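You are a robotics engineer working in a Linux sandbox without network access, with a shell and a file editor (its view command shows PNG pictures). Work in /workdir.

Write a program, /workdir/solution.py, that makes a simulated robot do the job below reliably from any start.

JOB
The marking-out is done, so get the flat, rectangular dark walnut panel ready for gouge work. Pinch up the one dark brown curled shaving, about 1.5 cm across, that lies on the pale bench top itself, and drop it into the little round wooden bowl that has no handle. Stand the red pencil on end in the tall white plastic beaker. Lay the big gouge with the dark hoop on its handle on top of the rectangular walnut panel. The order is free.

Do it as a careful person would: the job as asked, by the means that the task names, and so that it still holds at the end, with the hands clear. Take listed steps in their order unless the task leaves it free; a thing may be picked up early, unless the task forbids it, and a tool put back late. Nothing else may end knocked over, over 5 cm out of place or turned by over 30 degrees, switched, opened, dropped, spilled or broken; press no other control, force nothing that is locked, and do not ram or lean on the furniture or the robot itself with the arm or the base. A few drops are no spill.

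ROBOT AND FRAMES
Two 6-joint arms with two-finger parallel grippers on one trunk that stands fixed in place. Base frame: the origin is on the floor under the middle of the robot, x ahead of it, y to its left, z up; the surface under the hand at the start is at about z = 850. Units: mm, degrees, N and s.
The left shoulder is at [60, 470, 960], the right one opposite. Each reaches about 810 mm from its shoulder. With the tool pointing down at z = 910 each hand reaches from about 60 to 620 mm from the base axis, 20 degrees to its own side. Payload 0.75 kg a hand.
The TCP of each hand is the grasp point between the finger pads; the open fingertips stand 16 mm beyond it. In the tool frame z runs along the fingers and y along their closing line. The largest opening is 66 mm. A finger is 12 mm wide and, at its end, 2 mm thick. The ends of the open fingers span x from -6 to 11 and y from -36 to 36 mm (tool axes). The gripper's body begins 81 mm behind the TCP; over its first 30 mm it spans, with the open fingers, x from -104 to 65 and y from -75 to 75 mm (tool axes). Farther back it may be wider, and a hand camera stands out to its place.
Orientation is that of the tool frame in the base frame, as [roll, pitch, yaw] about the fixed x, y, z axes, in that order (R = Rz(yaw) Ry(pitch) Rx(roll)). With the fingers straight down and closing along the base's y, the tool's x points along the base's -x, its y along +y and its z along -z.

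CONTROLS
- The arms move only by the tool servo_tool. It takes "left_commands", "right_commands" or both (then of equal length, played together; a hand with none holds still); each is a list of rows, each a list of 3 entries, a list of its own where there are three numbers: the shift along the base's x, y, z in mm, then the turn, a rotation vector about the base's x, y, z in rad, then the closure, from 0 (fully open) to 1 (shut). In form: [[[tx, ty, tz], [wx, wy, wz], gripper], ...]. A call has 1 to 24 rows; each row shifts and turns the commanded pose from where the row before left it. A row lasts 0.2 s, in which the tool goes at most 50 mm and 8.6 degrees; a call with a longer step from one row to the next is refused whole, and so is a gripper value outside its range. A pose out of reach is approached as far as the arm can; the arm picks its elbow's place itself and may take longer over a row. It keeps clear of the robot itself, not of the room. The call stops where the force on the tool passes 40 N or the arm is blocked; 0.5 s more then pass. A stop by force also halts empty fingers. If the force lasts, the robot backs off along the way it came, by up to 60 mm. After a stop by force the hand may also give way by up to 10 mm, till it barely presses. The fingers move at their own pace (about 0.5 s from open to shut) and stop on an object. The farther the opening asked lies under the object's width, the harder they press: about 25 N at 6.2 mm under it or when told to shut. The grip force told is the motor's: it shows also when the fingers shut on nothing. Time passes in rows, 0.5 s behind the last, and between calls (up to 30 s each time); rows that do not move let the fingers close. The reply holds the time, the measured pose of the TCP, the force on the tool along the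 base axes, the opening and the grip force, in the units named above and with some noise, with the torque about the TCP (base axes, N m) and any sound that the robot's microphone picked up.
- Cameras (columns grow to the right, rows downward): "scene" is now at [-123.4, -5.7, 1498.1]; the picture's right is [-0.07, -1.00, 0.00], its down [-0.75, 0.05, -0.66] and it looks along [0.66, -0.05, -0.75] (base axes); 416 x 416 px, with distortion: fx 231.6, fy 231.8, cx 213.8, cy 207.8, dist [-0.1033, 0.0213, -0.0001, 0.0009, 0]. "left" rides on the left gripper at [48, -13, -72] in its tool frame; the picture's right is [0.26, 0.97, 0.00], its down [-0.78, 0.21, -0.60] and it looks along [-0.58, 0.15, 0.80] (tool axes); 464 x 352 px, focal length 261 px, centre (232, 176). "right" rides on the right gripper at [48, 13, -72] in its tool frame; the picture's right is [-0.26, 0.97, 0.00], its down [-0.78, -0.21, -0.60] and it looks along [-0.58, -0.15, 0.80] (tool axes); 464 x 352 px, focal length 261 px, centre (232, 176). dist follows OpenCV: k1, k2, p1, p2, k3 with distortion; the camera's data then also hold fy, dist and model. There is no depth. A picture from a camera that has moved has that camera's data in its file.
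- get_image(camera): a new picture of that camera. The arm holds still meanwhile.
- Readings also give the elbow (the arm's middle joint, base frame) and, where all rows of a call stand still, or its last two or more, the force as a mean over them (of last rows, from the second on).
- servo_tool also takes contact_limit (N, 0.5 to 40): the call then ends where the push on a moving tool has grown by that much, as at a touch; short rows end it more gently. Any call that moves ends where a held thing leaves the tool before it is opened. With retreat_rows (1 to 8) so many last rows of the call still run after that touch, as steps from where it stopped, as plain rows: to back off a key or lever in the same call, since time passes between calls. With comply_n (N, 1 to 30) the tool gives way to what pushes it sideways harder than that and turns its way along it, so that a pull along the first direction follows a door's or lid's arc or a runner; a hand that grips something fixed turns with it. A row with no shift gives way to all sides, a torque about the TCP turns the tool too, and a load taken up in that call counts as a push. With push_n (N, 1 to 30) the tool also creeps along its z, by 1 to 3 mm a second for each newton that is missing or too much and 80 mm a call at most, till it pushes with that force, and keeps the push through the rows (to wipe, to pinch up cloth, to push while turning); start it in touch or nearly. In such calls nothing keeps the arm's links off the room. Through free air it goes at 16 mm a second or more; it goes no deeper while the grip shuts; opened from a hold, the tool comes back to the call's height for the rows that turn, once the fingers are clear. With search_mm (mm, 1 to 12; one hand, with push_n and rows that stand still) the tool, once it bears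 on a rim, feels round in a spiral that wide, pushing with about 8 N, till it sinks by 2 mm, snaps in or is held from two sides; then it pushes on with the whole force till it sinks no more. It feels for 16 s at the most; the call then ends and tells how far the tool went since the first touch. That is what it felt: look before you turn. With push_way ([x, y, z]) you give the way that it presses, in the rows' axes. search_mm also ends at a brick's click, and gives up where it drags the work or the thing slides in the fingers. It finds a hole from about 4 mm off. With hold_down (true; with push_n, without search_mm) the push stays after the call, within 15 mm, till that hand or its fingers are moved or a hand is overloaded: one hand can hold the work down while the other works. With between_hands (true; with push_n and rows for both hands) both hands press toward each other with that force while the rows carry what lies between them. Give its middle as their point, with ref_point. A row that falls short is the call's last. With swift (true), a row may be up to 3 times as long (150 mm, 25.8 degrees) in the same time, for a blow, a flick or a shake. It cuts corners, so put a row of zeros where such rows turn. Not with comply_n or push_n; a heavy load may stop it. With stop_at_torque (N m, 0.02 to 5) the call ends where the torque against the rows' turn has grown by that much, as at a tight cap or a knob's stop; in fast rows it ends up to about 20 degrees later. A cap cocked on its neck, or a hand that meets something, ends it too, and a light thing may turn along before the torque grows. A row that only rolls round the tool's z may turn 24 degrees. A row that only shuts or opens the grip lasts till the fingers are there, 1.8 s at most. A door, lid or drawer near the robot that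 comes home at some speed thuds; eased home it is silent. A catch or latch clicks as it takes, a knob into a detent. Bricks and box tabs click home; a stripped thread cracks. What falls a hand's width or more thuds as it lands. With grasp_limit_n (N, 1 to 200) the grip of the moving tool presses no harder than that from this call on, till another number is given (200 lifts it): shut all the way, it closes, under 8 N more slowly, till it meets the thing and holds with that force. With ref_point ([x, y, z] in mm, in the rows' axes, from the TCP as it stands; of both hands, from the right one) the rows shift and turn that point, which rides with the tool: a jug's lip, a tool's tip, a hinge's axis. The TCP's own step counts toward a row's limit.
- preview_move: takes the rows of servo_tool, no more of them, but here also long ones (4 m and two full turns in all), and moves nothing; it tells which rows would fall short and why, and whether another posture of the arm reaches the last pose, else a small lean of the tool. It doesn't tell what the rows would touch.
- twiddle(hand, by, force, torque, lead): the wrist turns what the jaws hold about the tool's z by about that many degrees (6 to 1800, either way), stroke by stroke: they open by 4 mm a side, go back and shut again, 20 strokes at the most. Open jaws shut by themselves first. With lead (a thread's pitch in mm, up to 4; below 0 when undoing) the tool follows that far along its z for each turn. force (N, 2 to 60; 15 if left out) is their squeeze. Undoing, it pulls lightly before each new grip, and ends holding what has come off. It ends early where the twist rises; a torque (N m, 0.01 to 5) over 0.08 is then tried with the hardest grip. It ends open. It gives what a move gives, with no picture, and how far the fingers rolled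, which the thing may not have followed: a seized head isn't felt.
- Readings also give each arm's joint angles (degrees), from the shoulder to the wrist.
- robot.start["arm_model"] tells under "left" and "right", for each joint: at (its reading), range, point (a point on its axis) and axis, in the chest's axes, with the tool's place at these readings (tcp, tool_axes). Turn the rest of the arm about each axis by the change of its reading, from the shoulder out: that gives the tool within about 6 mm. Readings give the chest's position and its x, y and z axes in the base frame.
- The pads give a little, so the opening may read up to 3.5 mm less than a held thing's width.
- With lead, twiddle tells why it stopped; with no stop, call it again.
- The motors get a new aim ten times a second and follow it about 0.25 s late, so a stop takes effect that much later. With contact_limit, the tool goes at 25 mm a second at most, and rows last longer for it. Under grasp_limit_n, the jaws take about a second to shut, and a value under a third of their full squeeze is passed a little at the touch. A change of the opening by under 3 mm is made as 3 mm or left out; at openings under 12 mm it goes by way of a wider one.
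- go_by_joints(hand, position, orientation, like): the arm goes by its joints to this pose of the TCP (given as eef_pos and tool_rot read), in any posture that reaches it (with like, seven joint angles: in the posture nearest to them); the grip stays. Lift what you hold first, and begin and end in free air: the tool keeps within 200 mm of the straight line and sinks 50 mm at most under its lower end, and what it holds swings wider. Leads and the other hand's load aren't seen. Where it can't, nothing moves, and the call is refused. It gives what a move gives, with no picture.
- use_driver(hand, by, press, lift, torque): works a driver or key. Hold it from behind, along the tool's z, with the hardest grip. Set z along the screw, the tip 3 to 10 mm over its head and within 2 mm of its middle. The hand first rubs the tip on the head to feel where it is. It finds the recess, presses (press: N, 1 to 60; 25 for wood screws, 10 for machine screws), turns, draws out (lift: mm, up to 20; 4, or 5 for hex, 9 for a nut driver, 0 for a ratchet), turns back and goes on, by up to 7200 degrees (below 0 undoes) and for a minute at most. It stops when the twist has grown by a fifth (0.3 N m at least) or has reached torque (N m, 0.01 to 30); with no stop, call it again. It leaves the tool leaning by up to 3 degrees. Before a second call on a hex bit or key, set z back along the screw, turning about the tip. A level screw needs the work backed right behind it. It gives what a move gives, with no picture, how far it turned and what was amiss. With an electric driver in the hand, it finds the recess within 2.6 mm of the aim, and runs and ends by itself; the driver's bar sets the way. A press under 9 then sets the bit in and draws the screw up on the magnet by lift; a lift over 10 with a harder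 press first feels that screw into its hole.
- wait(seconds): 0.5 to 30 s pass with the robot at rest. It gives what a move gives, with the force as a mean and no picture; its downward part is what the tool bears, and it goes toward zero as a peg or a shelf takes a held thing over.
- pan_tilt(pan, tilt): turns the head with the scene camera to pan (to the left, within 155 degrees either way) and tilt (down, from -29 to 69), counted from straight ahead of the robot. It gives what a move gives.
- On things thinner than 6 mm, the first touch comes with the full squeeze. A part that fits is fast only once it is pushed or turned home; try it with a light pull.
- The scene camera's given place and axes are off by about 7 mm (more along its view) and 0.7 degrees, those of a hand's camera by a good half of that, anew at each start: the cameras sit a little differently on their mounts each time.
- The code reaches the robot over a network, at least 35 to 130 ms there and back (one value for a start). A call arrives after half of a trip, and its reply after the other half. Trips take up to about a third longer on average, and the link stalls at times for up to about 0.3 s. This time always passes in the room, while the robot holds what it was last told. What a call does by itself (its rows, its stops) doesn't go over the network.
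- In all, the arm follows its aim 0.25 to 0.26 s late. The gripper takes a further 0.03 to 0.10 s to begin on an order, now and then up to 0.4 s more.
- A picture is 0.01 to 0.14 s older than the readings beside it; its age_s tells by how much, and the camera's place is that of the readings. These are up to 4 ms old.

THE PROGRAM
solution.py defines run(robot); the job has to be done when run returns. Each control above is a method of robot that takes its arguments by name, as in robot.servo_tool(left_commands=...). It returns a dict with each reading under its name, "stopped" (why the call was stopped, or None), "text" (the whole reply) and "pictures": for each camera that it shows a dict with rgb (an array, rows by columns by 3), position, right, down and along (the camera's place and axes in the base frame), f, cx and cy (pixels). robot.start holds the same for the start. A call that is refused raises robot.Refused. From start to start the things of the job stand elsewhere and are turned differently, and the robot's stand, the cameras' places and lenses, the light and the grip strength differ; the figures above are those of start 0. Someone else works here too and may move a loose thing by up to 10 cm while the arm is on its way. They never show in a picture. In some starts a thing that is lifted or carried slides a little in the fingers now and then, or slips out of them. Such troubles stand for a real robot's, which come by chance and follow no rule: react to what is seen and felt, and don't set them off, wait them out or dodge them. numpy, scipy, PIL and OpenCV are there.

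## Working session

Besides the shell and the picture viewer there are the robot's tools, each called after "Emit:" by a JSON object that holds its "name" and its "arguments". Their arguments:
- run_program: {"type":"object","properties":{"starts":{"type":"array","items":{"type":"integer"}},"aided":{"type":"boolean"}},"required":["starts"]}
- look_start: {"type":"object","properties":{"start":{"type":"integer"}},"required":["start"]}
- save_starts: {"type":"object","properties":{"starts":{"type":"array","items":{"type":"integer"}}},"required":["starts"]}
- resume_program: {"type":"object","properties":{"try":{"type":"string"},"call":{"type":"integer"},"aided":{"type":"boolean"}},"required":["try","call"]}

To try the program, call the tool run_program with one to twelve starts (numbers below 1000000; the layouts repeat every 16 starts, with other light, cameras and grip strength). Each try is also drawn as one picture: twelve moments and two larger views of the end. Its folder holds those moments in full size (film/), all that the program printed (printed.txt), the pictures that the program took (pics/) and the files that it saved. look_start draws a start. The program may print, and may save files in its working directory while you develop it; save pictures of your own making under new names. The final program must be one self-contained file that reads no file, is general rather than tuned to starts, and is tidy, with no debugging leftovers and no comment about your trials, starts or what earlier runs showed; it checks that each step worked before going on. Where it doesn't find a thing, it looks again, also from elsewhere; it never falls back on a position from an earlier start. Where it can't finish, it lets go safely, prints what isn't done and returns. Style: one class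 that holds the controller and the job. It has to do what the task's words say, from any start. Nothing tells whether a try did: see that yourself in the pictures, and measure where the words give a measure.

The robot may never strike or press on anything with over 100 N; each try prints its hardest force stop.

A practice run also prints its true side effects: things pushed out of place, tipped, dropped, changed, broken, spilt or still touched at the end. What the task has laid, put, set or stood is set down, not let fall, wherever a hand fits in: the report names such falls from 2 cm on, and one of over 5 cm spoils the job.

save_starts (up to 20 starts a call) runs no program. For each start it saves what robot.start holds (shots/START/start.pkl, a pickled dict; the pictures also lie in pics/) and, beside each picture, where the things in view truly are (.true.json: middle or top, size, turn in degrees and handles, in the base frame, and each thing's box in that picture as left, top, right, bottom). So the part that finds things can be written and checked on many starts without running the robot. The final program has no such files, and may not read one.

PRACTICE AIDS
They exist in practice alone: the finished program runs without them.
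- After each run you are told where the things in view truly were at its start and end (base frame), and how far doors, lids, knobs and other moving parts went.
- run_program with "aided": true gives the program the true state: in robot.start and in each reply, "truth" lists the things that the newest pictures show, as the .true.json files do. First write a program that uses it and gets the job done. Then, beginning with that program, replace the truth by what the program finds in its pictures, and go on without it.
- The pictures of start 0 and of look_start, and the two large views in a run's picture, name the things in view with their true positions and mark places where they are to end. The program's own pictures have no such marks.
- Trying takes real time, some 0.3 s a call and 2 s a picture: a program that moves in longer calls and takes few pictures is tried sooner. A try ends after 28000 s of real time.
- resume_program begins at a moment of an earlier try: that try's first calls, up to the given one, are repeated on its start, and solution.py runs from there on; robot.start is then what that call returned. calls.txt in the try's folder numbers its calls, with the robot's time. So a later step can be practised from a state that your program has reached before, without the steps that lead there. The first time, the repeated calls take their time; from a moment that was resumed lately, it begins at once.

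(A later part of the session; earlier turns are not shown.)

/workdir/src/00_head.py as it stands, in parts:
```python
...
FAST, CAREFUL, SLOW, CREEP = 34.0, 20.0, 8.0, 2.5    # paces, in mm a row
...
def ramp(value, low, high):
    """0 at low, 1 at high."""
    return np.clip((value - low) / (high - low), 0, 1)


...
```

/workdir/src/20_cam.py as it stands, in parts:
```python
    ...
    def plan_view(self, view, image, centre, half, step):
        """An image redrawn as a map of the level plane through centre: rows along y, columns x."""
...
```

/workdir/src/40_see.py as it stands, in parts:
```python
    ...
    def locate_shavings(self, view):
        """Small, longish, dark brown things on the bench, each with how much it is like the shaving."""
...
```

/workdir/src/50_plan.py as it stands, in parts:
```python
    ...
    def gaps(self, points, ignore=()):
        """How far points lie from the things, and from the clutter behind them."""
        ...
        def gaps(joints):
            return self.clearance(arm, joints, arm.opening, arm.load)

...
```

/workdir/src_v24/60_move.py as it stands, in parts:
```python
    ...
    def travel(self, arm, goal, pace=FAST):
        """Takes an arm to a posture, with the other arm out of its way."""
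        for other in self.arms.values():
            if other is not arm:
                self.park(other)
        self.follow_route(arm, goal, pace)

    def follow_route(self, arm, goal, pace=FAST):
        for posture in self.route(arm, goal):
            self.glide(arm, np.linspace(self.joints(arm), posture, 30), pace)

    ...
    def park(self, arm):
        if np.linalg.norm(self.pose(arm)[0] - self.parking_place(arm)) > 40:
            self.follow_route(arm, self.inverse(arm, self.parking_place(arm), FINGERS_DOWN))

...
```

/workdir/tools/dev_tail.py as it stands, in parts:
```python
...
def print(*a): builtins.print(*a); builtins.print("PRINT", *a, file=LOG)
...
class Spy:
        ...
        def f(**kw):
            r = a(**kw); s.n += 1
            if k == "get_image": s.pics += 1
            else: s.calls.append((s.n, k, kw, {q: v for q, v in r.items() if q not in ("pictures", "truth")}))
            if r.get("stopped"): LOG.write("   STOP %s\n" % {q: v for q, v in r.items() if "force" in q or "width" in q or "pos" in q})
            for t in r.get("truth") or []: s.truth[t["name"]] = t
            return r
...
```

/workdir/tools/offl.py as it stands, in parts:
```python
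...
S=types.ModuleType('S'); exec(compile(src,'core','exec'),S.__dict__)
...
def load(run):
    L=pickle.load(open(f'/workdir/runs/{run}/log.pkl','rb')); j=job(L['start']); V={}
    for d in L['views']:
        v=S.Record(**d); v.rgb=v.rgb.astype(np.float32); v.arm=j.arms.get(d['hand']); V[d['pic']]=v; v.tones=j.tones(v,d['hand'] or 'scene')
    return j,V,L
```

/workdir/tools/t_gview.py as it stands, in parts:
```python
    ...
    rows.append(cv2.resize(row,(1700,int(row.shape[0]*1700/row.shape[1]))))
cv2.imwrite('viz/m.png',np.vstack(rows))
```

```bash
cd /workdir; cat src/40_see.py
```

```text
    # ------------------------------------------------------------------ finding things

    def colours(self, view):
        """How well each pixel fits each of the things' colours, from 0 to 1."""
        light, red, yellow = np.moveaxis(view.tones, -1, 0)
        cool = -(red + yellow)
        size = int(12 * view.focal[0] / np.linalg.norm(self.aim_point(view) - view.position)) * 2 + 3
        narrow = cv2.morphologyEx(red, cv2.MORPH_TOPHAT, np.ones((size, size), np.uint8))
        bluish = ramp(cool, 0.14, 0.26) * ramp(light, -0.8, -0.5)
        glaring = ramp(blur(view.rgb, 0.6).min(axis=2), 233, 247)
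        return {
            "walnut": ramp(red, 0.06, 0.13) * ramp(light, -0.15, -0.35) * ramp(yellow, 0.25, 0.15),
            "amber": ramp(yellow, 0.1, 0.27) * ramp(red, 0.05, 0.15),
            "steel": ramp(cool - 0.1 * light, 0.0, 0.12) * ramp(light, -0.2, -0.45),
            "red": ramp(np.minimum(narrow, red + 0.04 - yellow), 0.02, 0.1) * ramp(light, -1.7, -1.4),
            "dark": ramp(light, -0.6, -1.05),
            "hollow": ramp(light, -0.5, -0.85) * ramp(red, 0.01, 0.06) * ramp(yellow, 0.2, 0.14),
            "bluish": bluish,
            "white": np.maximum(bluish, glaring / 2)}

    def match(self, view, colours, patches, centre, reach, yaws, step):
        """Slides and turns a pattern over a view; gives the best fit, place and yaw, and the share seen."""
        size = int(max(np.hypot(abs(x) + a, abs(y) + b) + r for _, _, x, y, a, b, r in patches) / step) + 1
        half = (np.ceil(np.asarray(reach) / step) + size) * step
        maps = {}
        for name in {patch[0] for patch in patches}:
            drawn, shown, points = self.plan_view(view, colours[name.split()[-1]], centre, half, step)
            maps[name] = (-2 * drawn if name.startswith("not") else 2 * drawn - 1) * shown
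        inner = np.s_[size:-size, size:-size]
        grid = np.dstack(np.meshgrid(*[np.arange(-size, size + 1) * step] * 2))
        best = None
        for yaw in yaws:
            u, v = np.moveaxis(grid @ turn(2, yaw)[:2, :2], -1, 0)
            kernels = dict.fromkeys(maps, 0)
            for name, weight, x, y, half_x, half_y, rounding in patches:
                edge = corner_distance(abs(u - x) - half_x, abs(v - y) - half_y) - rounding
                kernels[name] += weight * ramp(edge, step / 2, -step / 2).astype(np.float32)
            body = sum(kernel for name, kernel in kernels.items() if not name.startswith("not"))
            fit = sum(cv2.filter2D(maps[name], -1, kernels[name]) for name in maps)[inner] / body.sum()
            row, col = np.unravel_index(fit.argmax(), fit.shape)
            if best is None or fit[row, col] > best.fit:
                seen = (shown[row:row + 2 * size + 1, col:col + 2 * size + 1] * body).sum() / body.sum()
                best = Record(fit=fit[row, col], place=points[inner][row, col], yaw=yaw, seen=seen)
        return best

    def locate(self, view, name, near=None, reach=130, floor=BENCH, least_seen=0.6):
        """Where a view shows a thing (its place on the floor it stands on, and its yaw), or None."""
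        height, angles, patches = LOOKS[name]
        colours = self.colours(view)
        centre, reach = (WORK_CENTRE, WORK_HALF) if near is None else (near[:2], reach)
        found = self.match(view, colours, patches, np.append(centre, floor + height), reach,
                           np.multiply(angles, DEG), 3.0)
        yaws = found.yaw + (np.linspace(-4, 4, 11) * DEG if len(angles) > 1 else np.zeros(1))
        found = self.match(view, colours, patches, found.place, 7, yaws, 1.0)
        found.place[2] = floor
        self.dbg_found = found
        return found if found.seen > least_seen and found.fit > LEAST_FIT[name] * found.seen else None

    def locate_shavings(self, view):
        """Small, longish, dark brown things on the bench, each with how much it is like the shaving."""
        step, rim = 0.7, 11
        tones, shown, points = self.plan_view(view, view.tones, self.aim_point(view) + 2 * UP, 210, step)
        light = tones[..., 0]
        ground = cv2.medianBlur(np.uint8(ramp(light, -2, 0.55) * 255), 25) / 100 - 2
        depth = ground - light
        bare = shown & (abs(depth) < 0.27) & (ground > -0.95) & (abs(tones[..., 1] + tones[..., 2]) < 0.2)
        count, labels, stats, _ = cv2.connectedComponentsWithStats(np.uint8((depth > 0.27) & shown))
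        found = []
        for label in range(1, count):
            left, top, width, height, area = stats[label]
            if not 10 < area * step ** 2 < 220 or min(left, top) < rim:
                continue
            window = np.s_[top - rim:top + height + rim, left - rim:left + width + rim]
            blob = labels[window] == label
            away = cv2.distanceTransform(np.uint8(~blob), cv2.DIST_L2, 3)
            alone = bare[window][(away > 3) & (away < rim)].mean()
            darkness = np.percentile(depth[window][blob], 85)
            core = blob & (depth[window] > darkness / 2)
            spots = points[window][core]
            spread, directions = np.linalg.eigh(np.cov(spots[:, :2].T))
            width, length = np.sqrt(12 * abs(spread))
            redness = np.median(tones[window][core, 1]) - np.median(tones[window][away > 3, 1])
            fit = (ramp(alone, 0.75, 0.98) ** 2 * ramp(darkness, 0.25, 0.5) * ramp(width, 10, 5)
                   * ramp(redness, 0, 0.05) * ramp(redness, 0.35, 0.2) * ramp(length, 5, 11) * ramp(length, 26, 20)
                   * ramp(self.gaps(spots.mean(axis=0), ("shaving",)), -12, 4))
            if fit > 0.15 and shown[window][away < 4].all() and spots[:, 0].max() < CLUTTER_FRONT + 20:
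                found.append(Record(place=np.append(spots.mean(axis=0)[:2], BENCH),
                                    yaw=np.arctan2(*directions[::-1, 1]), fit=fit))
        return sorted(found, key=lambda thing: -thing.fit)

    def shows_shaving_in_bowl(self, view):
        """Whether a thin streak that is redder and less yellow than the wood lies in the bowl."""
        step, centre = 0.4, self.things["bowl"].place + SOLIDS["bowl"][3] * UP
        tones, shown, points = self.plan_view(view, view.tones, centre, 32, step)
        inside = shown & (np.linalg.norm(points - centre, axis=-1) < 23)
        hue = blur(tones[..., 1] - tones[..., 2], 1.5)
        disc = cv2.getStructuringElement(cv2.MORPH_ELLIPSE, (15, 15))
        streak = cv2.morphologyEx(np.where(inside, hue, hue.max()), cv2.MORPH_TOPHAT, disc) * inside
        streak *= np.minimum(np.exp(tones[..., 0] - np.percentile(tones[inside, 0], 75)), 1)
        _, labels = cv2.connectedComponents(np.uint8(streak > 0.045))
        self.dbg("  streak %.2f" % (np.bincount(labels.ravel(), (streak * (labels > 0)).ravel()).max() * step ** 2))
        return np.bincount(labels.ravel(), (streak * (labels > 0)).ravel()).max() * step ** 2 > 0.6

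    def shows_pencil_in_beaker(self, view):
        """Whether something red shows within the beaker's rim."""
        centre = self.things["beaker"].place + SOLIDS["beaker"][3] * UP
        tones, shown, points = self.plan_view(view, view.tones, centre, 44, 1.0)
        inside = shown & (np.linalg.norm(points - centre, axis=-1) < 41)
        redness = tones[..., 1] - np.median(tones[inside, 1])
        self.dbg("  beaker red %s" % [int((inside & (redness > t) & (tones[..., 0] < -0.25)).sum()) for t in (0.1, 0.15, 0.2, 0.3, 0.4)])
        return (inside & (redness > 0.2) & (tones[..., 0] < -0.25)).sum() > 25

    def locate_held_pencil(self, view, arm):
        """The held pencil's balls, swung round the pinch to where the head's view shows them."""
        foot, top = self.pencil_ends(arm.load)
        way = (foot - top) / np.linalg.norm(foot - top)
        pinch = top + way * ((TIP - top) @ way)
        swing, aside = choices(np.arange(-70, 71, 1.5) * DEG, np.arange(-20, 21, 2))
        ways = turn(1, swing) @ way
        starts = pinch + aside[:, None] * np.cross(ways, [0, 1, 0])
        points = starts[:, None] + np.linspace(25, 115, 24)[:, None] * ways[:, None]
        position, axes = self.pose(arm)
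        offset = self.offsets.get("beaker", self.scene_shift)
        red, shown = self.sample(view, self.colours(view)["red"], position - offset + points @ axes.T)
        fit = ((red - 0.4) * shown).mean(axis=1) / 0.6 - abs(swing) / 5
        self.dbg("  held pencil fit %.2f swing %.1f aside %.0f" % (fit.max(), swing[fit.argmax()] / DEG, aside[fit.argmax()]))
        spin = turn(1, swing[fit.argmax()] if fit.max() > 0.2 else 0)
        return pinch + (arm.load.balls[:, :3] - pinch) @ spin.T
```

```bash
cd /workdir; cat src/60_move.py src/70_world.py src/90_tail.py
```

```text
    # ------------------------------------------------------------------ moving

    def send(self, arm, rows):
        """Plays rows of shifts and turns. A stop ends the present attempt."""
        for first in range(0, len(rows), 24):
            commands = [[list(shift), list(spin), arm.closure] for shift, spin in rows[first:first + 24]]
            self.reading = self.robot.servo_tool(**{arm.name + "_commands": commands})
            stopped = self.reading["stopped"]
            for each in self.arms.values():
                each.opening = self.reading[each.name + "_width"]
                if stopped and (each is arm or each.name + " hand" in stopped):
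                    each.command = self.read_pose(each.name)
            if stopped:
                raise RuntimeError(stopped)

    def grip(self, arm, opening):
        arm.closure = 1 - opening / WIDEST
        self.send(arm, [((0, 0, 0), (0, 0, 0))] * 3)

    def command(self, arm, postures, may_reverse=True):
        """Commands each posture in turn, leading every joint by its lag in the way that it moves;
        gives by how much each joint then falls short."""
        rows, last = [], self.joints(arm)
        for posture in postures:
            moving = (abs(posture - last) > 0.4 * JOINT_PLAY) & may_reverse
            arm.rising, last = np.where(moving, posture > last, arm.rising), np.where(moving, posture, last)
            aim = posture + np.where(arm.rising, arm.lags[1], arm.lags[0])
            position, axes = self.forward(arm, aim - arm.errors[:6])[:2]
            shift, spin = position - arm.command[0], Rotation.from_matrix(axes @ arm.command[1].T).as_rotvec()
            count = int(max(np.linalg.norm(shift) / 49, np.linalg.norm(spin) / (8.4 * DEG))) + 1
            rows += [((shift / count).tolist(), (spin / count).tolist())] * count
            arm.command = position, axes
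        self.send(arm, rows)
        return postures[-1] - self.joints(arm)

    def glide(self, arm, path, pace):
        """Follows a path of postures through free air with a soft start and end, and learns the lags."""
        if np.isnan(path).any():
            raise RuntimeError("the way leads out of the %s arm's reach" % arm.name)
        position, axes = self.forward(arm, path)[:2]
        spin = Rotation.from_matrix(axes[1:] @ np.swapaxes(axes[:-1], 1, 2)).magnitude()
        spin = np.maximum(spin, 0.7 * abs(np.diff(path, axis=0)).max(axis=1))
        steps = np.maximum(np.linalg.norm(np.diff(position, axis=0), axis=1), 5 * spin / DEG) / pace
        along = np.append(0, np.cumsum(steps + 1e-6))
        calls = int(along[-1] / 14) + 1
        share = np.linspace(0, 1, int(1.5 * along[-1] / calls) + 3)[1:]
        for call in range(calls):
            due = (call + share ** 2 * (3 - 2 * share)) / calls * along[-1]
            rose = arm.rising
            short = self.command(arm, np.column_stack([np.interp(due, along, q) for q in path.T]))
            arm.lags += np.clip(short, -DEG, DEG) * [~(arm.rising & ~rose), ~(rose & ~arm.rising)]
            arm.lags.sort(axis=0)

    def straight_path(self, arm, position, axes):
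        here, turned = self.pose(arm)
        share = np.linspace(0, 1, 40)[:, None]
        spins = Rotation.from_rotvec(share * Rotation.from_matrix(axes @ turned.T).as_rotvec())
        return self.inverse(arm, here + share * (position - here), spins.as_matrix() @ turned)

    def shift(self, arm, position, axes, pace=CAREFUL):
        """Moves the tool in a straight line; gives by how much the fingertips miss their place."""
        self.glide(arm, self.straight_path(arm, position, axes), pace)
        here, turned = self.pose(arm)
        self.dbg("  shift miss %s" % (position - here + (axes - turned) @ TIP))
        return np.linalg.norm(position - here + (axes - turned) @ TIP)

    def travel(self, arm, goal, pace=FAST):
        """Takes an arm to a posture, with the other arm out of its way."""
        for other in self.arms.values():
            if other is not arm:
                self.park(other)
        self.follow_route(arm, goal, pace)

    def follow_route(self, arm, goal, pace=FAST):
        for posture in self.route(arm, goal):
            self.glide(arm, np.linspace(self.joints(arm), posture, 30), pace)

    @staticmethod
    def parking_place(arm):
        return PARK * [1, np.sign(arm.shoulder[1]), 1]

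    def park(self, arm):
        if np.linalg.norm(self.pose(arm)[0] - self.parking_place(arm)) > 40:
            self.follow_route(arm, self.inverse(arm, self.parking_place(arm), FINGERS_DOWN))

    def home(self, arm):
        """Sends an arm by its joints to its parking place, from which its commands are then counted."""
        self.reading = self.robot.go_by_joints(
            hand=arm.name, position=self.parking_place(arm).tolist(), orientation=[180, 0, 180],
            like=self.reading[arm.name + "_joint angles"])
        arm.command = self.parking_place(arm), FINGERS_DOWN

    def touch_down(self, arm, position, axes, above=6.0, beyond=7.0):
        """Lowers the tool in small steps from above a pose until it meets something, then eases off."""
        for _ in range(3):
            self.shift(arm, position + (above + 12) * UP, axes, SLOW)
            if self.shift(arm, position + above * UP, axes, CREEP) < 3.5:
                break
        levels = [self.pose(arm)[0][2] - position[2]]
        for level in np.arange(above, -beyond, -STEP) - STEP:
            self.command(arm, [self.inverse(arm, position + level * UP, axes)], may_reverse=False)
            levels.append(self.pose(arm)[0][2] - position[2])
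            self.dbg("  step %.1f at %.1f F %s xy %s" % (level, levels[-1], self.reading[arm.name + "_wrist_force"], (self.pose(arm)[0]-position)[:2].round(1)))
            stalled = len(levels) > 2 and levels[-3] - levels[-1] < STEP and levels[-2] - levels[-1] < STEP / 3
            if stalled and levels[-1] - level > TOUCH_LAG * (1 + 3 * ramp(levels[-1], 1.5, 5.5)):
                self.command(arm, [self.inverse(arm, position + (levels[-1] + EASE) * UP, axes)], may_reverse=False)
                self.dbg("  eased %.1f F %s xy %s" % (self.pose(arm)[0][2] - position[2] - levels[-1], self.reading[arm.name + "_wrist_force"], (self.pose(arm)[0]-position)[:2].round(1)))
                return True
        return False

    # ------------------------------------------------------------------ keeping track of things

    @staticmethod
    def apart(name, one, other):
        """How far a thing has shifted and turned between two sightings, as a length."""
        spin = wrap(one.yaw - other.yaw, 2 * np.pi if name == "gouge" else np.pi)
        return np.linalg.norm((one.place - other.place)[:2]) + abs(spin) * max(SOLIDS[name][0] / 2, 25)

    def forget(self, name):
        self.from_head.pop(name, None)
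        return self.things.pop(name, None)

    def survey(self, names=None):
        """Looks from the head where things are, or whether the known ones have moved; names those it sees."""
        view, seen = self.scene_view(), []
        for name in names or [name for name in LOOKS if name in self.things]:
            old, last = self.things.get(name), self.from_head.get(name)
            offset = self.offsets.get(name, self.scene_shift)
            found = (self.locate(view, name, old.place - offset, 150, old.place[2], least_seen=0.45) if old
                     else self.locate(view, name))
            self.dbg("  head %s %s" % (name, self.dbg_found))
            if not found:
                continue
            seen.append(name)
            moved = self.apart(name, found, last) if last else np.inf
            if moved < 5 and old.by_hand and found.seen > 0.8:
                self.offsets[name] = (old.place - found.place) * [1, 1, 0]
                self.align_head(np.median(list(self.offsets.values()), axis=0))
            elif moved > 5 + 60 * (1 - found.seen):
                self.from_head[name] = found
                still = old and self.locate(view, name, old.place - offset, 3, old.place[2], least_seen=0.3)
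                if not still or still.fit < found.fit - 0.05:
                    self.dbg("  NEW PLACE %s" % name)
                    self.things[name] = Record(place=found.place + offset, yaw=found.yaw, by_hand=None)
        return seen

    def align_head(self, shift):
        """Corrects the places that only the head has given by what the hands have found."""
        for name, thing in self.things.items():
            if not thing.by_hand and name not in self.offsets:
                thing.place = thing.place + shift - self.scene_shift
        self.scene_shift = shift

    def floor_under(self, gouge):
        """The height of the handle's underside, for a gouge that may lie partly on the panel."""
        along = np.linspace(-110, 110, 45)
        borne = along[self.level_gap("panel", gouge.place + along[:, None] * heading(gouge.yaw)) < 0]
        if not len(borne):
            return BENCH
        edge = np.clip(GOUGE_BALANCE, borne[0], borne[-1])
        low_end = 110 * np.sign(GOUGE_BALANCE - edge)
        return BENCH + SOLIDS["panel"][3] * ((low_end - GOUGE_GRIP) / (low_end - edge) if low_end else 1)

    def sight(self, arm, name, reach=130, least_seen=0.6, likeness=0.0):
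        """Takes a picture from the hand and notes where it shows a thing; gives the view if it does."""
        view, old = self.hand_view(arm), self.things.get(name)
        if name == "shaving":
            found = next((thing for thing in self.locate_shavings(view)
                          if thing.fit > likeness and (not old or self.apart(name, thing, old) < reach)), None)
        else:
            near = old.place if old else self.aim_point(view)
            floor = near[2]
            found = self.locate(view, name, near, reach, floor, least_seen)
        if found and name == "gouge" and "panel" in self.things and abs(self.floor_under(found) - floor) > 3:
            found = self.locate(view, name, found.place, 25, self.floor_under(found), least_seen)
        self.dbg("  hand %s %s" % (name, found or (name != "shaving" and ("NOT", self.dbg_found))))
        if found:
            self.things[name] = Record(place=found.place, yaw=found.yaw, by_hand=arm.name)
            if not self.offsets and name in self.from_head and self.apart(name, found, self.from_head[name]) < 45:
                self.align_head((found.place - self.from_head[name].place) * [1, 1, 0])
        return found and view

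    def look_at(self, arm, target, distance=LOOK_DISTANCE, slant=None):
        """Points the hand's camera at a place, if the arm can."""
        posture = self.plan_look(arm, target, distance, slant)
        if posture is not None:
            self.travel(arm, posture)
        return posture is not None

    def calibrate(self, arm):
        """Learns an arm's errors from views of a free part of the bench from several sides."""
        if arm.tips is not None:
            return
        target = np.array([400, 0.8 * arm.shoulder[1], BENCH])
        spots = target + np.column_stack(choices([0, -40, 40], np.arange(-350, 351, 50), [0]))
        target = spots[np.argmax(np.minimum(self.gaps(spots), 110) - 0.15 * np.linalg.norm(spots - target, axis=1))]
        views = []
        for slant in ((0, 15), (70, 15), (0, -20), (-70, 15)):
            if self.look_at(arm, target, slant=slant):
                views.append(self.hand_view(arm))
        if len(views) < 3:
            raise RuntimeError("the %s arm finds no room to calibrate itself" % arm.name)
        self.find_fingertips(arm, views)
        for view in views:
            self.correct_view(view)
            self.learn_from(view, search=30)
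        self.dbg("  cal %s target %s ties %d errors %s" % (arm.name, target, len(arm.ties), np.r_[arm.errors[:6] / DEG, arm.errors[6:9]]))

    def nearest_arm(self, place):
        return min(self.arms.values(), key=lambda arm: np.linalg.norm(place - arm.shoulder))

    def search(self, name):
        """Looks for a thing afresh: from the head, then all over the bench with the hands' cameras."""
        old = self.forget(name)
        if name in LOOKS:
            for arm in self.arms.values():
                self.park(arm)
            if self.survey([name]) and (not old or self.apart(name, self.things[name], old) > 30):
                return
            self.forget(name)
        landmark = old or self.things.get("bowl")
        first = landmark.place if landmark else np.append(WORK_CENTRE, BENCH)
        spots = np.column_stack(choices([330, 500], np.arange(-420, 421, 140), [BENCH]))
        spots = sorted(spots, key=lambda spot: np.linalg.norm(spot - first))
        for (yaw, likeness), spot in product(((0, 0.6), (60, 0.3)), [first] * bool(old) + spots):
            arm = self.nearest_arm(spot)
            self.calibrate(arm)
            if self.look_at(arm, spot + SOLIDS[name][3] * UP, slant=(yaw, 15)):
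                if self.sight(arm, name, likeness=likeness):
                    return
        raise LookupError("the %s is not to be found" % name)

    def find(self, name):
        """Where a thing is, as far as is known."""
        if name not in self.things:
            self.search(name)
        return self.things[name]

    def measure(self, arm, name, distance=LOOK_DISTANCE, first_slant=None):
        """Finds a thing exactly with this hand's camera; gives a view that looks right at it."""
        self.calibrate(arm)
        for slant in (first_slant, (0, 15), (60, 15), (-60, 15)):
            for _ in range(3):
                aimed = self.find(name).place
                view = self.look_at(arm, aimed + SOLIDS[name][3] * UP, distance, slant) and self.sight(arm, name)
                if not view:
                    break
                if np.linalg.norm(self.things[name].place - aimed) < 35:
                    return view
            self.search(name)
        raise RuntimeError("the %s hand cannot see the %s" % (arm.name, name))


def run(robot):
    BenchJob(robot).run()
```

```bash
cd /workdir; cat src/80_job.py; cat tools/dev_tail.py tools/exp_tight.py tools/resume.sh
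```

```text
    # ------------------------------------------------------------------ handling things

    def best_arm(self, name, plan):
        """The arm that can best take a thing, and what that costs."""
        costs = {key: plan(arm, self.find(name)).cost for key, arm in self.arms.items()}
        if np.isinf(min(costs.values())):
            return self.nearest_arm(self.find(name).place), np.inf
        return self.arms[min(costs, key=costs.get)], min(costs.values())

    def holds(self, arm):
        low, high = WIDTHS[arm.load.name]
        return low < arm.opening < high and self.reading[arm.name + "_finger_force"] > 1.5

    def check_hold(self, arm):
        if not self.holds(arm):
            raise RuntimeError("the %s is not in the fingers" % arm.load.name)

    def neighbours(self, name):
        """The other things that lie close to a thing, the closest first."""
        gaps = {other: self.gap_between(name, other) for other in LOOKS if other != name and other in self.things}
        return sorted((other for other in gaps if gaps[other] < 28), key=gaps.get)

    def rake(self, arm, name, stroke):
        """Draws a thing along the bench with the shut fingertips."""
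        self.grip(arm, 0)
        self.touch_down(arm, stroke.position, stroke.axes)
        self.shift(arm, self.pose(arm)[0] + RAKE * stroke.way - UP / 2, stroke.axes, CREEP)
        self.things[name].place = self.things[name].place + RAKE * stroke.way
        self.from_head.pop(name, None)
        self.let_go(arm, 0, LIFT * UP - 8 * stroke.way)

    def hover(self, arm, name, pose):
        """Stops short of a pose and tells whether the thing and all others lie as they were expected.
        If so, the pose is set by the thing's exact place."""
        planned = dict(self.things)
        self.travel(arm, self.inverse(arm, pose.position - HOVER * pose.axes[:, 2], pose.axes))
        self.survey([other for other in LOOKS if other != name and other in self.things])
        if not self.sight(arm, name, 20, least_seen=0.25) or self.apart(name, self.things[name], planned[name]) > 14:
            self.measure(arm, name)
            return False
        spin = turn(2, wrap(self.things[name].yaw - planned[name].yaw, np.pi))
        pose.position = self.things[name].place + spin @ (pose.position - planned[name].place)
        pose.axes = spin @ pose.axes
        return all(self.things[other] is planned[other] for other in planned if other != name)

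    def approach(self, arm, name, plan):
        """Hovers over a thing, raked into the open if need be; gives the grasp."""
        for tried in range(7):
            for other in self.neighbours(name):
                if self.things[other].by_hand != arm.name:
                    self.measure(arm, other)
            grasp = plan(arm, self.things[name])
            self.dbg("  grasp cost %.1f near %s" % (grasp.cost, self.neighbours(name)))
            hemmed_in = name != "gouge" and grasp.cost > CRAMPED and self.neighbours(name) and tried < 3
            stroke = hemmed_in and self.plan_raking(arm, name)
            if stroke and np.isfinite(stroke.cost):
                if self.hover(arm, name, stroke):
                    self.dbg("  nudge %s cost %.1f way %s gaps %s" % (name, stroke.cost, stroke.way, [self.gap_between(name, o) for o in self.neighbours(name)]))
                    self.rake(arm, name, stroke)
                    self.measure(arm, name)
            elif np.isinf(grasp.cost):
                raise RuntimeError("the %s hand cannot take the %s" % (arm.name, name))
            elif self.hover(arm, name, grasp):
                return grasp
        raise RuntimeError("the %s is never where it was seen" % name)

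    def pick(self, arm, name, plan):
        """Takes a thing and lifts it."""
        grasp = self.approach(arm, name, plan)
        thing, position, axes = self.things[name], grasp.position, grasp.axes
        self.grip(arm, OPENINGS[name])
        to_panel_top = BENCH + SOLIDS["panel"][3] - thing.place[2] if thing.place[2] > BENCH else 0
        self.touch_down(arm, position, axes, above=6 + max(to_panel_top, 0))
        self.grip(arm, PINCHES[name])
        self.dbg("  gripped %s width %.1f force %s off %s F %s" % (name, arm.opening, self.reading[arm.name + "_finger_force"], self.pose(arm)[0] - position, self.reading[arm.name + "_wrist_force"]))
        arm.load = self.as_load(name, thing, *self.pose(arm))
        self.handled.add(name)
        self.placed.discard(name)
        self.check_hold(arm)
        self.shift(arm, position + LIFT * UP, axes, SLOW)
        self.check_hold(arm)

    def carry(self, arm, position, axes):
        """Takes the load to a pose: straight, and so no higher than need be, where the way is clear."""
        path = self.straight_path(arm, position, axes)
        if np.isfinite(self.strain(arm, path)).all() and self.clearance(arm, path, arm.opening, arm.load).min() > 12:
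            self.glide(arm, path, CAREFUL)
        else:
            self.travel(arm, path[-1], CAREFUL)
        self.check_hold(arm)

    def let_go(self, arm, opening, way):
        """Opens the fingers a little, draws back along way, and opens them fully."""
        self.grip(arm, opening)
        arm.load = None
        position, axes = self.pose(arm)
        self.shift(arm, position + way, axes, SLOW)
        self.grip(arm, WIDEST)

    def lay_down(self, arm, plan):
        """Lowers the load from above its planned place until it rests there."""
        name = arm.load.name
        self.touch_down(arm, plan.position, plan.axes, above=10, beyond=12)
        self.check_hold(arm)
        self.things[name] = Record(place=plan.place, yaw=plan.yaw, by_hand=arm.name)
        self.from_head.pop(name, None)
        self.let_go(arm, OPENINGS[name], -HOVER * plan.axes[:, 2])

    def put_back(self, arm):
        """Lays the load where it was taken."""
        thing = self.things[arm.load.name]
        axes = turn(2, thing.yaw) @ arm.load.axes
        position = thing.place - axes @ arm.load.foot
        self.carry(arm, position + LIFT * UP, axes)
        self.lay_down(arm, Record(position=position, axes=axes, place=thing.place, yaw=thing.yaw))

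    def rise_clear(self, arm):
        """Lifts the hand straight up, as far as it takes to be clear of everything."""
        position, axes = self.pose(arm)
        line = position + np.arange(0, 221, 10)[:, None] * UP
        joints = self.inverse(arm, line, np.broadcast_to(axes, (len(line), 3, 3)))
        gap = np.nan_to_num(self.clearance(arm, joints, arm.opening, arm.load), nan=-np.inf)
        best = np.minimum(gap, 25).argmax()
        if best:
            self.shift(arm, line[best], axes, SLOW)

    def note_fall(self, arm):
        """Expects a lost load on the bench, under where it was held."""
        position, axes = self.pose(arm)
        thing = self.things[arm.load.name]
        thing.place = np.append((position + axes @ arm.load.balls[:, :3].mean(axis=0))[:2], BENCH)
        self.from_head.pop(arm.load.name, None)
        arm.load = None

    def recover(self):
        """After a failed attempt: backs off, sets down whatever is held and takes the hands away."""
        for arm in self.arms.values():
            if arm.load and not self.holds(arm):
                self.note_fall(arm)
                self.grip(arm, min(max(RELEASE, arm.opening + 10), WIDEST))
            self.rise_clear(arm)
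            if arm.load:
                self.put_back(arm)
            self.grip(arm, WIDEST)
            self.park(arm)
        for arm in self.arms.values():
            self.home(arm)
        self.survey()

    # ------------------------------------------------------------------ the job

    def shaving_is_in_bowl(self):
        """It is if it shows there, or if it was let go there and has not come to lie beside the bowl."""
        arm = self.nearest_arm(self.find("bowl").place)
        for slant in (None, (60, -10), (-60, -10)):
            view = self.measure(arm, "bowl", CLOSE_LOOK, slant)
            if "shaving" not in self.handled:
                return False
            if self.shows_shaving_in_bowl(view):
                return True
            for stray in self.locate_shavings(view):
                if stray.fit > 0.6:
                    self.things["shaving"] = Record(place=stray.place, yaw=stray.yaw, by_hand=arm.name)
                    return False
        return "shaving" in self.placed

    def put_shaving_in_bowl(self):
        arm, _ = self.best_arm("shaving", self.plan_shaving_grasp)
        self.measure(arm, "shaving")
        self.survey()
        self.pick(arm, "shaving", self.plan_shaving_grasp)
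        for _ in range(4):
            planned, drop = self.things["bowl"], self.plan_drop(arm)
            if np.isinf(drop.cost):
                break
            self.carry(arm, drop.position + 80 * UP, drop.axes)
            if self.sight(arm, "bowl") and self.apart("bowl", self.things["bowl"], planned) < 15:
                position = drop.position + self.things["bowl"].place - planned.place
                self.shift(arm, position + 20 * UP, drop.axes)
                self.shift(arm, position, drop.axes, CREEP)
                self.check_hold(arm)
                self.let_go(arm, RELEASE, LIFT * UP)
                self.forget("shaving")
                self.placed.add("shaving")
                return
            self.measure(arm, "bowl")
        raise RuntimeError("the bowl cannot be reached")

    def pencil_is_in_beaker(self):
        arm = self.nearest_arm(self.find("beaker").place)
        return self.shows_pencil_in_beaker(self.measure(arm, "beaker"))

    def move_pencil(self):
        """Turns and shifts the pencil on the bench, to where its end can be taken."""
        arm, _ = self.best_arm("pencil", self.plan_middle_grasp)
        self.park(arm)
        view = self.scene_view()
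        self.measure(arm, "pencil")
        self.pick(arm, "pencil", self.plan_middle_grasp)
        plan = self.plan_better_place(arm, arm.load, view)
        if np.isinf(plan.cost):
            raise RuntimeError("there is no better place for the pencil")
        self.carry(arm, plan.position + LIFT * UP, plan.axes)
        self.lay_down(arm, plan)

    def stand_pencil_in_beaker(self):
        self.measure(self.best_arm("pencil", self.plan_pencil_grasp)[0], "pencil")
        self.survey()
        if self.best_arm("pencil", self.plan_pencil_grasp)[1] > 5.2:
            self.move_pencil()
            self.measure(self.best_arm("pencil", self.plan_pencil_grasp)[0], "pencil")
        arm, _ = self.best_arm("pencil", self.plan_pencil_grasp)
        self.pick(arm, "pencil", self.plan_pencil_grasp)
        for _ in range(5):
            planned, plan = self.things["beaker"], self.plan_insertion(arm, arm.load)
            if np.isinf(plan.cost):
                break
            self.carry(arm, plan.position + OVER_RIM * UP, plan.axes)
            balls = self.locate_held_pencil(self.scene_view(), arm)
            if np.linalg.norm(balls - arm.load.balls[:, :3], axis=1).max() > 9:
                arm.load.balls[:, :3] = balls
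            elif not self.survey(["beaker"]) or not self.things["beaker"].by_hand:
                self.measure(arm, "beaker")
            elif self.things["beaker"] is planned:
                self.shift(arm, plan.position + 60 * UP, plan.axes)
                self.touch_down(arm, plan.position, plan.axes, above=10, beyond=7)
                self.check_hold(arm)
                self.let_go(arm, RELEASE, LIFT * UP - 15 * plan.axes[:, 2])
                self.forget("pencil")
                return
        raise RuntimeError("the pencil cannot be brought over the beaker")

    def gouge_is_on_panel(self):
        """One that has fallen there counts only if it cannot be taken up and laid down properly."""
        self.find("panel")
        arm, _ = self.best_arm("gouge", self.plan_gouge_grasp)
        self.measure(arm, "panel")
        self.measure(arm, "gouge")
        gouge = self.things["gouge"]
        inside = self.level_gap("panel", gouge.place + np.outer([-65, 0, 55], heading(gouge.yaw))).max() < -8
        return inside and ("gouge" in self.placed or np.isinf(self.best_arm("gouge", self.plan_gouge_grasp)[1]))

    def lay_gouge_on_panel(self):
        arm, _ = self.best_arm("gouge", self.plan_gouge_grasp)
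        self.calibrate(arm)
        self.survey()
        self.pick(arm, "gouge", self.plan_gouge_grasp)
        for _ in range(4):
            planned, plan = self.things["panel"], self.plan_laying(arm, arm.load)
            if np.isinf(plan.cost):
                break
            self.carry(arm, plan.position + 35 * UP, plan.axes)
            self.survey(["panel"])
            if self.apart("panel", self.things["panel"], planned) < 15:
                self.lay_down(arm, plan)
                self.placed.add("gouge")
                return
        raise RuntimeError("the gouge cannot be brought over the panel")

    def attempt(self, is_done, do):
        """Does a step until it is seen to be done; tells whether it is."""
        for tried in range(ATTEMPTS + 1):
            try:
                self.dbg("== %s %d" % (do.__name__, tried))
                if is_done():
                    return True
                if tried < ATTEMPTS:
                    do()
            except self.failures as trouble:
                print("A step failed:", trouble)
                self.troubles += 1
                self.make_safe()
                if isinstance(trouble, LookupError):
                    break
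        return False

    def make_safe(self):
        """Recovers; if that fails again and again, opens the fingers where they are."""
        for _ in range(3):
            try:
                return self.recover()
            except self.failures as trouble:
                print("Backing off failed:", trouble)
        for arm in self.arms.values():
            arm.load, arm.closure = None, 0.0
            self.reading = self.robot.servo_tool(**{arm.name + "_commands": [[[0, 0, 0], [0, 0, 0], 0]] * 3})

    def set_up(self):
        """Takes the arms out of the head's view and has a first look at the bench."""
        for arm in self.arms.values():
            self.home(arm)
        self.reading = self.robot.pan_tilt(pan=0, tilt=48)
        self.survey(LOOKS)

    def run(self):
        self.set_up()
        steps = {"the shaving is not in the bowl": (self.shaving_is_in_bowl, self.put_shaving_in_bowl),
                 "the pencil is not in the beaker": (self.pencil_is_in_beaker, self.stand_pencil_in_beaker),
                 "the gouge is not on the panel": (self.gouge_is_on_panel, self.lay_gouge_on_panel)}
        undone = [words for words, step in steps.items() if not self.attempt(*step)]
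        if self.troubles:                    # a mishap may have undone an earlier step
            undone = [words for words, step in steps.items() if not self.attempt(*step)]
        self.make_safe()
        print("Not done: " + "; ".join(undone) if undone else "All done.")


import pickle, time, traceback, re, builtins
LOG = open("log.txt", "w")
def print(*a): builtins.print(*a); builtins.print("PRINT", *a, file=LOG)
np.set_printoptions(precision=1, suppress=True, linewidth=220)
class Spy:
    def __init__(s, robot): s.r = robot; s.n = 0; s.truth = {}; s.pics = 0; s.calls = []
    def __getattr__(s, k):
        a = getattr(s.r, k)
        if k in ("start", "Refused"): return a
        def f(**kw):
            r = a(**kw); s.n += 1
            if k == "get_image": s.pics += 1
            else: s.calls.append((s.n, k, kw, {q: v for q, v in r.items() if q not in ("pictures", "truth")}))
            if r.get("stopped"): LOG.write("   STOP %s\n" % {q: v for q, v in r.items() if "force" in q or "width" in q or "pos" in q})
            for t in r.get("truth") or []: s.truth[t["name"]] = t
            return r
        return f
TRUE = {'panel': 'walnut panel', 'gouge': 'hooped carving gouge', 'pencil': 'pencil', 'bowl': 'small wooden bowl', 'beaker': 'white plastic beaker', 'shaving': 'curled shaving'}
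class Dev(BenchJob):
    saved = []
    def dbg(s, text):
        text = re.sub(r"np\.float\d+|namespace|array", "", text); text = re.sub(r"(\.\d\d)\d+", r"\1", text)
        LOG.write("[%d p%d t%.0f] %s\n" % (s.robot.n, s.robot.pics, s.reading["time_s"], text)); LOG.flush()
    def keep(s, v):
        d = dict(vars(v)); a = d.pop("arm"); d.pop("tones"); d["rgb"] = d["rgb"].astype(np.uint8); d["hand"] = a and a.name
        d["things"] = {k: dict(vars(t)) for k, t in s.things.items()}; d["truth"] = dict(s.robot.truth); d["n"] = s.robot.n; d["pic"] = s.robot.pics
        d["arms"] = {k: dict(errors=a.errors.copy(), pose=s.pose(a), opening=a.opening, load=a.load and dict(vars(a.load)), cal=a.tips is not None) for k, a in s.arms.items()}
        d["shift"] = s.scene_shift.copy(); d["offsets"] = dict(s.offsets)
        s.saved.append(d); return v
    def hand_view(s, arm): return s.keep(super().hand_view(arm))
    def scene_view(s): return s.keep(super().scene_view())
    def sight(s, arm, name, *a, **k):
        r = super().sight(arm, name, *a, **k); t = s.robot.truth.get(TRUE[name])
        if r and t: s.dbg("      vs truth %s %s %.1f z %s" % (name, s.things[name].place[:2] - t["centre"][:2], wrap(s.things[name].yaw - t["yaw"] * DEG, np.pi) / DEG, t["foot_top_z"]))
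        return r
def run(robot):
    spy = Spy(robot)
    if robot.start["time_s"] > 1:
        spy.start = pickle.loads(OLD_START)
    job = Dev(spy); job.reading = robot.start
    try: job.run()
    except Exception: print(traceback.format_exc())
    finally:
        print("calls", job.robot.n, "pics", job.robot.pics, "time", job.reading["time_s"], "cpu %.0f" % time.process_time())
        pickle.dump(dict(views=job.saved, start=spy.start, calls=job.robot.calls), open("log.pkl", "wb"))

def run(robot):
    s = Dev(Spy(robot)); rng = np.random.default_rng(int(abs(robot.start["left_eef_pos"][0] * 10)))
    try:
        s.set_up(); s.find("bowl")
        for name, plan, n in (("shaving", s.plan_shaving_grasp, 5), ("pencil", s.plan_middle_grasp, 2)):
          arm, _ = s.best_arm(name, plan)
          if name == "pencil": arm = s.arms["left"]
          s.measure(arm, name)
          for k in range(n + 1):
            try:
                s.dbg("== exp_%s %d" % (name, k))
                s.pick(arm, name, plan); s.dbg("RES picked")
                if k == n: s.put_back(arm); break
                blocker = "panel" if name == "pencil" or k % 2 else "bowl"
                s.measure(arm, blocker) if s.things[blocker].by_hand != arm.name else 0
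                b = s.things[blocker]; gap = rng.uniform(0.5, 9) + SOLIDS[name][2]
                for _ in range(200):
                    rel = rng.integers(4) * np.pi / 2 if blocker == "panel" else rng.uniform(0, 7)
                    out = heading(b.yaw + rel); r = 31 if blocker == "bowl" else abs(np.cos(rel)) * 100 + abs(np.sin(rel)) * 65
                    place = b.place + out * (r + 36) + (heading(b.yaw + rel + np.pi / 2) * rng.uniform(-40, 40) if blocker == "panel" else 0)
                    yaws = b.yaw + rel + np.pi / 2 + np.array([0, np.pi]) + (rng.normal() * 0.4 if name == "shaving" else 0)
                    cost, position, axes = s.laying(arm, arm.load, np.array([place, place]), yaws)
                    ang = b.yaw + rel; pa = np.array([tool_axes(ang + f * np.pi / 2, 0, f * 20 * DEG) for f in (1, -1)])
                    pp = place + 9 * out + UP - pa @ TIP
                    c2 = s.cost(arm, pp, pa, 0, 0, ignore=("bench", name)) + s.cost(arm, pp + 50 * UP, pa, 66, 0, ignore=("bench", name))
                    line = place + np.linspace(-1, 1, 9)[:, None] * SOLIDS[name][0] * heading(yaws[0])
                    if np.isfinite(cost.min() + c2.min()) and s.gaps(line, (name, blocker)).min() > 30 and line[:, 0].min() > 250: break
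                else: s.dbg("RES no place"); s.put_back(arm); continue
                p = s.cheapest(cost, position, axes, yaw=yaws); p.place = place
                s.carry(arm, p.position + LIFT * UP, p.axes); s.lay_down(arm, p); s.measure(arm, name)
                d = s.level_gap(blocker, s.things[name].place) - gap
                st = s.cheapest(c2, pp, pa); st.position = st.position + s.things[name].place - place
                s.travel(arm, s.inverse(arm, st.position - HOVER * st.axes[:, 2], st.axes)); s.grip(arm, 0); s.touch_down(arm, st.position, st.axes)
                s.shift(arm, s.pose(arm)[0] - out * (d + 9 - 2 - SOLIDS[name][2]) - UP / 2, st.axes, CREEP); s.let_go(arm, 0, 45 * UP + 20 * out)
                s.things[name].place = s.things[name].place - out * d
                s.measure(arm, name)
                s.dbg("RES set %s beside %s: surface gap %.1f out %s" % (name, blocker, s.gap_between(name, blocker), out))
            except RuntimeError as e:
                s.dbg("RES error %s" % e); s.recover(); s.measure(arm, name)
          s.recover()
    except Exception: print(traceback.format_exc()[-500:])
    pickle.dump(dict(views=s.saved, start=robot.start), open("log.pkl", "wb"))
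#!/bin/bash
# resume.sh run : dev build with that try's start embedded
cd /workdir; tools/build.sh
python - $1 <<'PY'
import pickle,sys,zlib,base64
st=pickle.load(open('runs/%s/log.pkl'%sys.argv[1],'rb'))['start']
for p in st['pictures'].values(): p['rgb']=p['rgb']*0
open('solution.py','a').write('\nimport zlib,base64\nOLD_START=zlib.decompress(base64.b64decode(%r))\n'%base64.b64encode(zlib.compress(pickle.dumps(st))))
PY
```

```bash
cd /workdir; cp -r src src_v30; cat tools/offl.py; ls runs | tail -30; for r in runs/030*; do echo $r; grep 'RES\|PRINT' $r/log.txt | cut -c1-150; done
```

```text
import sys, glob, pickle, time, types, numpy as np, cv2
np.set_printoptions(precision=1,suppress=True,linewidth=200)
src=''.join(open(f).read() for f in sorted(glob.glob('/workdir/src/[0-8]*.py')))
S=types.ModuleType('S'); exec(compile(src,'core','exec'),S.__dict__)
S.BenchJob.dbg=lambda s,t:None
def job(start): return S.BenchJob(types.SimpleNamespace(start=start,Refused=OSError))
def load(run):
    L=pickle.load(open(f'/workdir/runs/{run}/log.pkl','rb')); j=job(L['start']); V={}
    for d in L['views']:
        v=S.Record(**d); v.rgb=v.rgb.astype(np.float32); v.arm=j.arms.get(d['hand']); V[d['pic']]=v; v.tones=j.tones(v,d['hand'] or 'scene')
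    return j,V,L
023_start207
023_start208
023_start209
023_start210
023_start211
024_start208
024_start212
024_start213
024_start214
024_start215
024_start216
024_start217
024_start218
024_start219
024_start220
024_start221
024_start222
026_start13
026_start208
026_start214
026_start215
026_start49
026_start68
027_start208
028_start33
028_start9
029_start33
029_start9
030_start4
030_start9
runs/030_start4
[34 p10 t62] RES picked
[76 p13 t134] RES set shaving beside bowl: surface gap 4.9 out [-0.8  0.6  0. ]
[111 p18 t189] RES picked
[175 p31 t309] RES error the left hand cannot see the shaving
PRINT e))
    s.dbg("RES error %s" % e); s.recover(); s.measure(arm, name)
runs/030_start9
[35 p11 t63] RES picked
[74 p14 t125] RES set shaving beside bowl: surface gap 8.8 out [-0.6 -0.8  0. ]
[108 p19 t181] RES picked
[211 p57 t448] RES error the left hand cannot see the panel
[252 p61 t519] RES picked
[290 p63 t584] RES set shaving beside bowl: surface gap 8.2 out [-1.  -0.1  0. ]
[327 p68 t650] RES picked
[426 p102 t903] RES error the left hand cannot see the panel
[468 p106 t976] RES picked
[505 p108 t1036] RES set shaving beside bowl: surface gap 10.3 out [-0.8  0.5  0. ]
[522 p110 t1070] RES picked
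[566 p114 t1142] RES picked
[665 p148 t1393] RES error the left hand cannot see the panel
PRINT ^^^
```

```bash
cd /workdir; python - <<'E'
import re
p='src/60_move.py'; s=open(p).read()
s=s.replace('''    def travel(self, arm, goal, pace=FAST):
        """Takes an arm to a posture, with the other arm out of its way."""
        for other in self.arms.values():
            if other is not arm:
                self.park(other)
        self.follow_route(arm, goal, pace)
''','''    def travel(self, arm, goal, pace=FAST):
        """Takes an arm to a posture, with the other arm out of its way."""
        self.park(self.other(arm))
        self.follow_route(arm, goal, pace)

    def other(self, arm):
        return self.arms["right" if arm.name == "left" else "left"]
''')
open(p,'w').write(s)
p='src/80_job.py'; s=open(p).read()
s=s.replace('''where the way is clear."""
        path = self.straight_path''','''where the way is clear."""
        self.park(self.other(arm))
        path = self.straight_path''')
s=s.replace("            self.travel(arm, path[-1], CAREFUL)\n        self.check_hold","            self.follow_route(arm, path[-1], CAREFUL)\n        self.check_hold")
open(p,'w').write(s)
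E
cat > tools/t_shv2.py <<'E'
import sys; sys.path.insert(0,'tools')
from offl import *
run=sys.argv[1]; j,V,L=load(run)
for k in map(int,sys.argv[2:]):
    v=V[k]; j.things={n:S.Record(**t) for n,t in v.things.items()}
    print(k, v.hand, v.position, {n:t.place[:2] for n,t in j.things.items() if n in('shaving',)}, [(f.place[:2],round(f.fit,2)) for f in j.locate_shavings(v)])
E
python tools/t_shv2.py 030_start4 19 20 21 22 23 24 25 26 27 28 29 30 31; grep -v 'shift miss\|  step \|  head' runs/030_start4/log.txt | cut -c1-150 | sed -n 25,60p
```

```text
19 left [ 358.6  255.8 1087.9] {'shaving': array([353.6, 231.6])} [(array([353.9, 230.9]), np.float64(1.0))]
20 left [ 356.3  171.3 1080.4] {'shaving': array([353. , 198.7])} []
21 left [ 306.4  207.2 1080. ] {} []
22 left [ 285.4  155.6 1081.5] {} [(array([352.4, 201.3]), np.float64(1.0))]
23 left [ 304.7  210.2 1080.4] {'shaving': array([352.4, 201.3])} []
24 left [ 305.4  212.1 1080.9] {} []
25 left [ 286.5  156.8 1081.3] {} [(array([351.9, 201.1]), np.float64(1.0))]
26 left [ 320.   166.3 1081.1] {'shaving': array([351.9, 201.1])} []
27 left [ 304.6  210.3 1081.3] {} []
28 left [ 285.8  156.7 1082. ] {} [(array([352.4, 201.4]), np.float64(0.82))]
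29 left [ 336.3  245.9 1081.5] {'shaving': array([352.4, 201.4])} []
30 left [ 305.8  212.5 1079.6] {} []
31 left [ 284.3  156.3 1080. ] {} [(array([352.3, 201.6]), np.float64(0.87))]
[79 p15 t138]   nudge shaving cost 5.6 way [-0.6  0.8  0. ] gaps [(6.50)]
[90 p15 t153]   eased 0.0 F [-4.1, 0.9, 2.0] xy [0.3 0.9]
[96 p16 t166]   hand shaving (place=([494.4, 352.3, 850. ]), yaw=(-2.37), fit=(1.0))
[96 p16 t166]   grasp cost 1.3 near []
[99 p18 t170]   hand shaving (place=([494.7, 352.8, 850. ]), yaw=(-2.37), fit=(1.0))
[109 p18 t184]   eased -0.0 F [-2.4, 0.1, 4.0] xy [-0.7 -1. ]
[110 p18 t186]   gripped shaving width 3.8 force 5.5 off [-0.9 -0.8 -0.3] F [1.7, 0.7, 5.5]
[111 p18 t189] RES picked
[128 p18 t222]   eased -0.0 F [-0.8, 1.3, 3.0] xy [-0.1 -0.4]
[133 p19 t229]   hand shaving (place=([353.9, 230.9, 850. ]), yaw=(3.07), fit=(1.0))
[146 p19 t252]   eased -0.1 F [-4.1, 1.9, 4.0] xy [0.6 1.7]
[153 p20 t267]   hand shaving False
[155 p21 t272]   hand shaving False
[157 p22 t275]   hand shaving (place=([352.4, 201.3, 850. ]), yaw=(3.07), fit=(1.0))
[159 p23 t278]   hand shaving False
[161 p24 t280]   hand shaving False
[163 p25 t282]   hand shaving (place=([351.9, 201.1, 850. ]), yaw=(3.10), fit=(1.0))
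[165 p26 t288]   hand shaving False
[167 p27 t293]   hand shaving False
[169 p28 t296]   hand shaving (place=([352.4, 201.4, 850. ]), yaw=(3.07), fit=(0.81))
[171 p29 t300]   hand shaving False
[173 p30 t305]   hand shaving False
[175 p31 t309]   hand shaving (place=([352.3, 201.6, 850. ]), yaw=(3.12), fit=(0.86))
[175 p31 t309] RES error the left hand cannot see the shaving
[183 p33 t325]   hand shaving False
[185 p34 t328]   hand shaving False
[187 p35 t330]   hand shaving (place=([350.6, 201.5, 850. ]), yaw=(3.12), fit=(0.92))
[189 p36 t333]   hand shaving False
[191 p37 t336]   hand shaving False
[193 p38 t338]   hand shaving (place=([353.1, 201.6, 850. ]), yaw=(3.07), fit=(0.68))
[195 p39 t344]   hand shaving False
[197 p40 t349]   hand shaving False
[199 p41 t352]   hand shaving (place=([352.4, 201.2, 850. ]), yaw=(3.11), fit=(0.67))
[201 p42 t357]   hand shaving False
[203 p43 t362]   hand shaving False
[205 p44 t364]   hand shaving (place=([352.7, 201.4, 850. ]), yaw=(3.06), fit=(0.73))
```

```bash
cd /workdir; cat > tools/t_shv3.py <<'E'
import sys; sys.path.insert(0,'tools')
from offl import *
run=sys.argv[1]; j,V,L=load(run); c=np.array([float(sys.argv[2]),float(sys.argv[3]),852.]); rows=[]
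for k in map(int,sys.argv[4:]):
    v=V[k]; j.things={n:S.Record(**t) for n,t in v.things.items()}
    tones,shown,points=j.plan_view(v,v.tones,c,35,0.7)
    rgb,_,_=j.plan_view(v,v.rgb,c,35,0.7)
    light=tones[...,0]; ground=cv2.medianBlur(np.uint8(S.ramp(light,-2,0.55)*255),25)/100-2; depth=ground-light
    g=lambda a,lo,hi: np.repeat((S.ramp(a,lo,hi)*255)[...,None],3,2)
    known=(j.gaps(points,('shaving',))<0)
    r2=rgb.copy(); r2[known^cv2.erode(known.astype('uint8'),np.ones((3,3))).astype(bool)]=(0,255,0)
    rows.append(np.vstack([r2,g(light,-2,0.3),g(tones[...,1],-0.1,0.4),g(depth,0,0.54),g(depth>0.27,0,1)]))
im=cv2.resize(np.hstack(rows).clip(0,255).astype('uint8'),None,fx=1.6,fy=1.6,interpolation=cv2.INTER_NEAREST)
cv2.imwrite('viz/m.png',im[...,::-1])
E
python tools/t_shv3.py 030_start4 352.4 201.3 20 21 22 23 26 28 29 33
```

```text
(no output)
```

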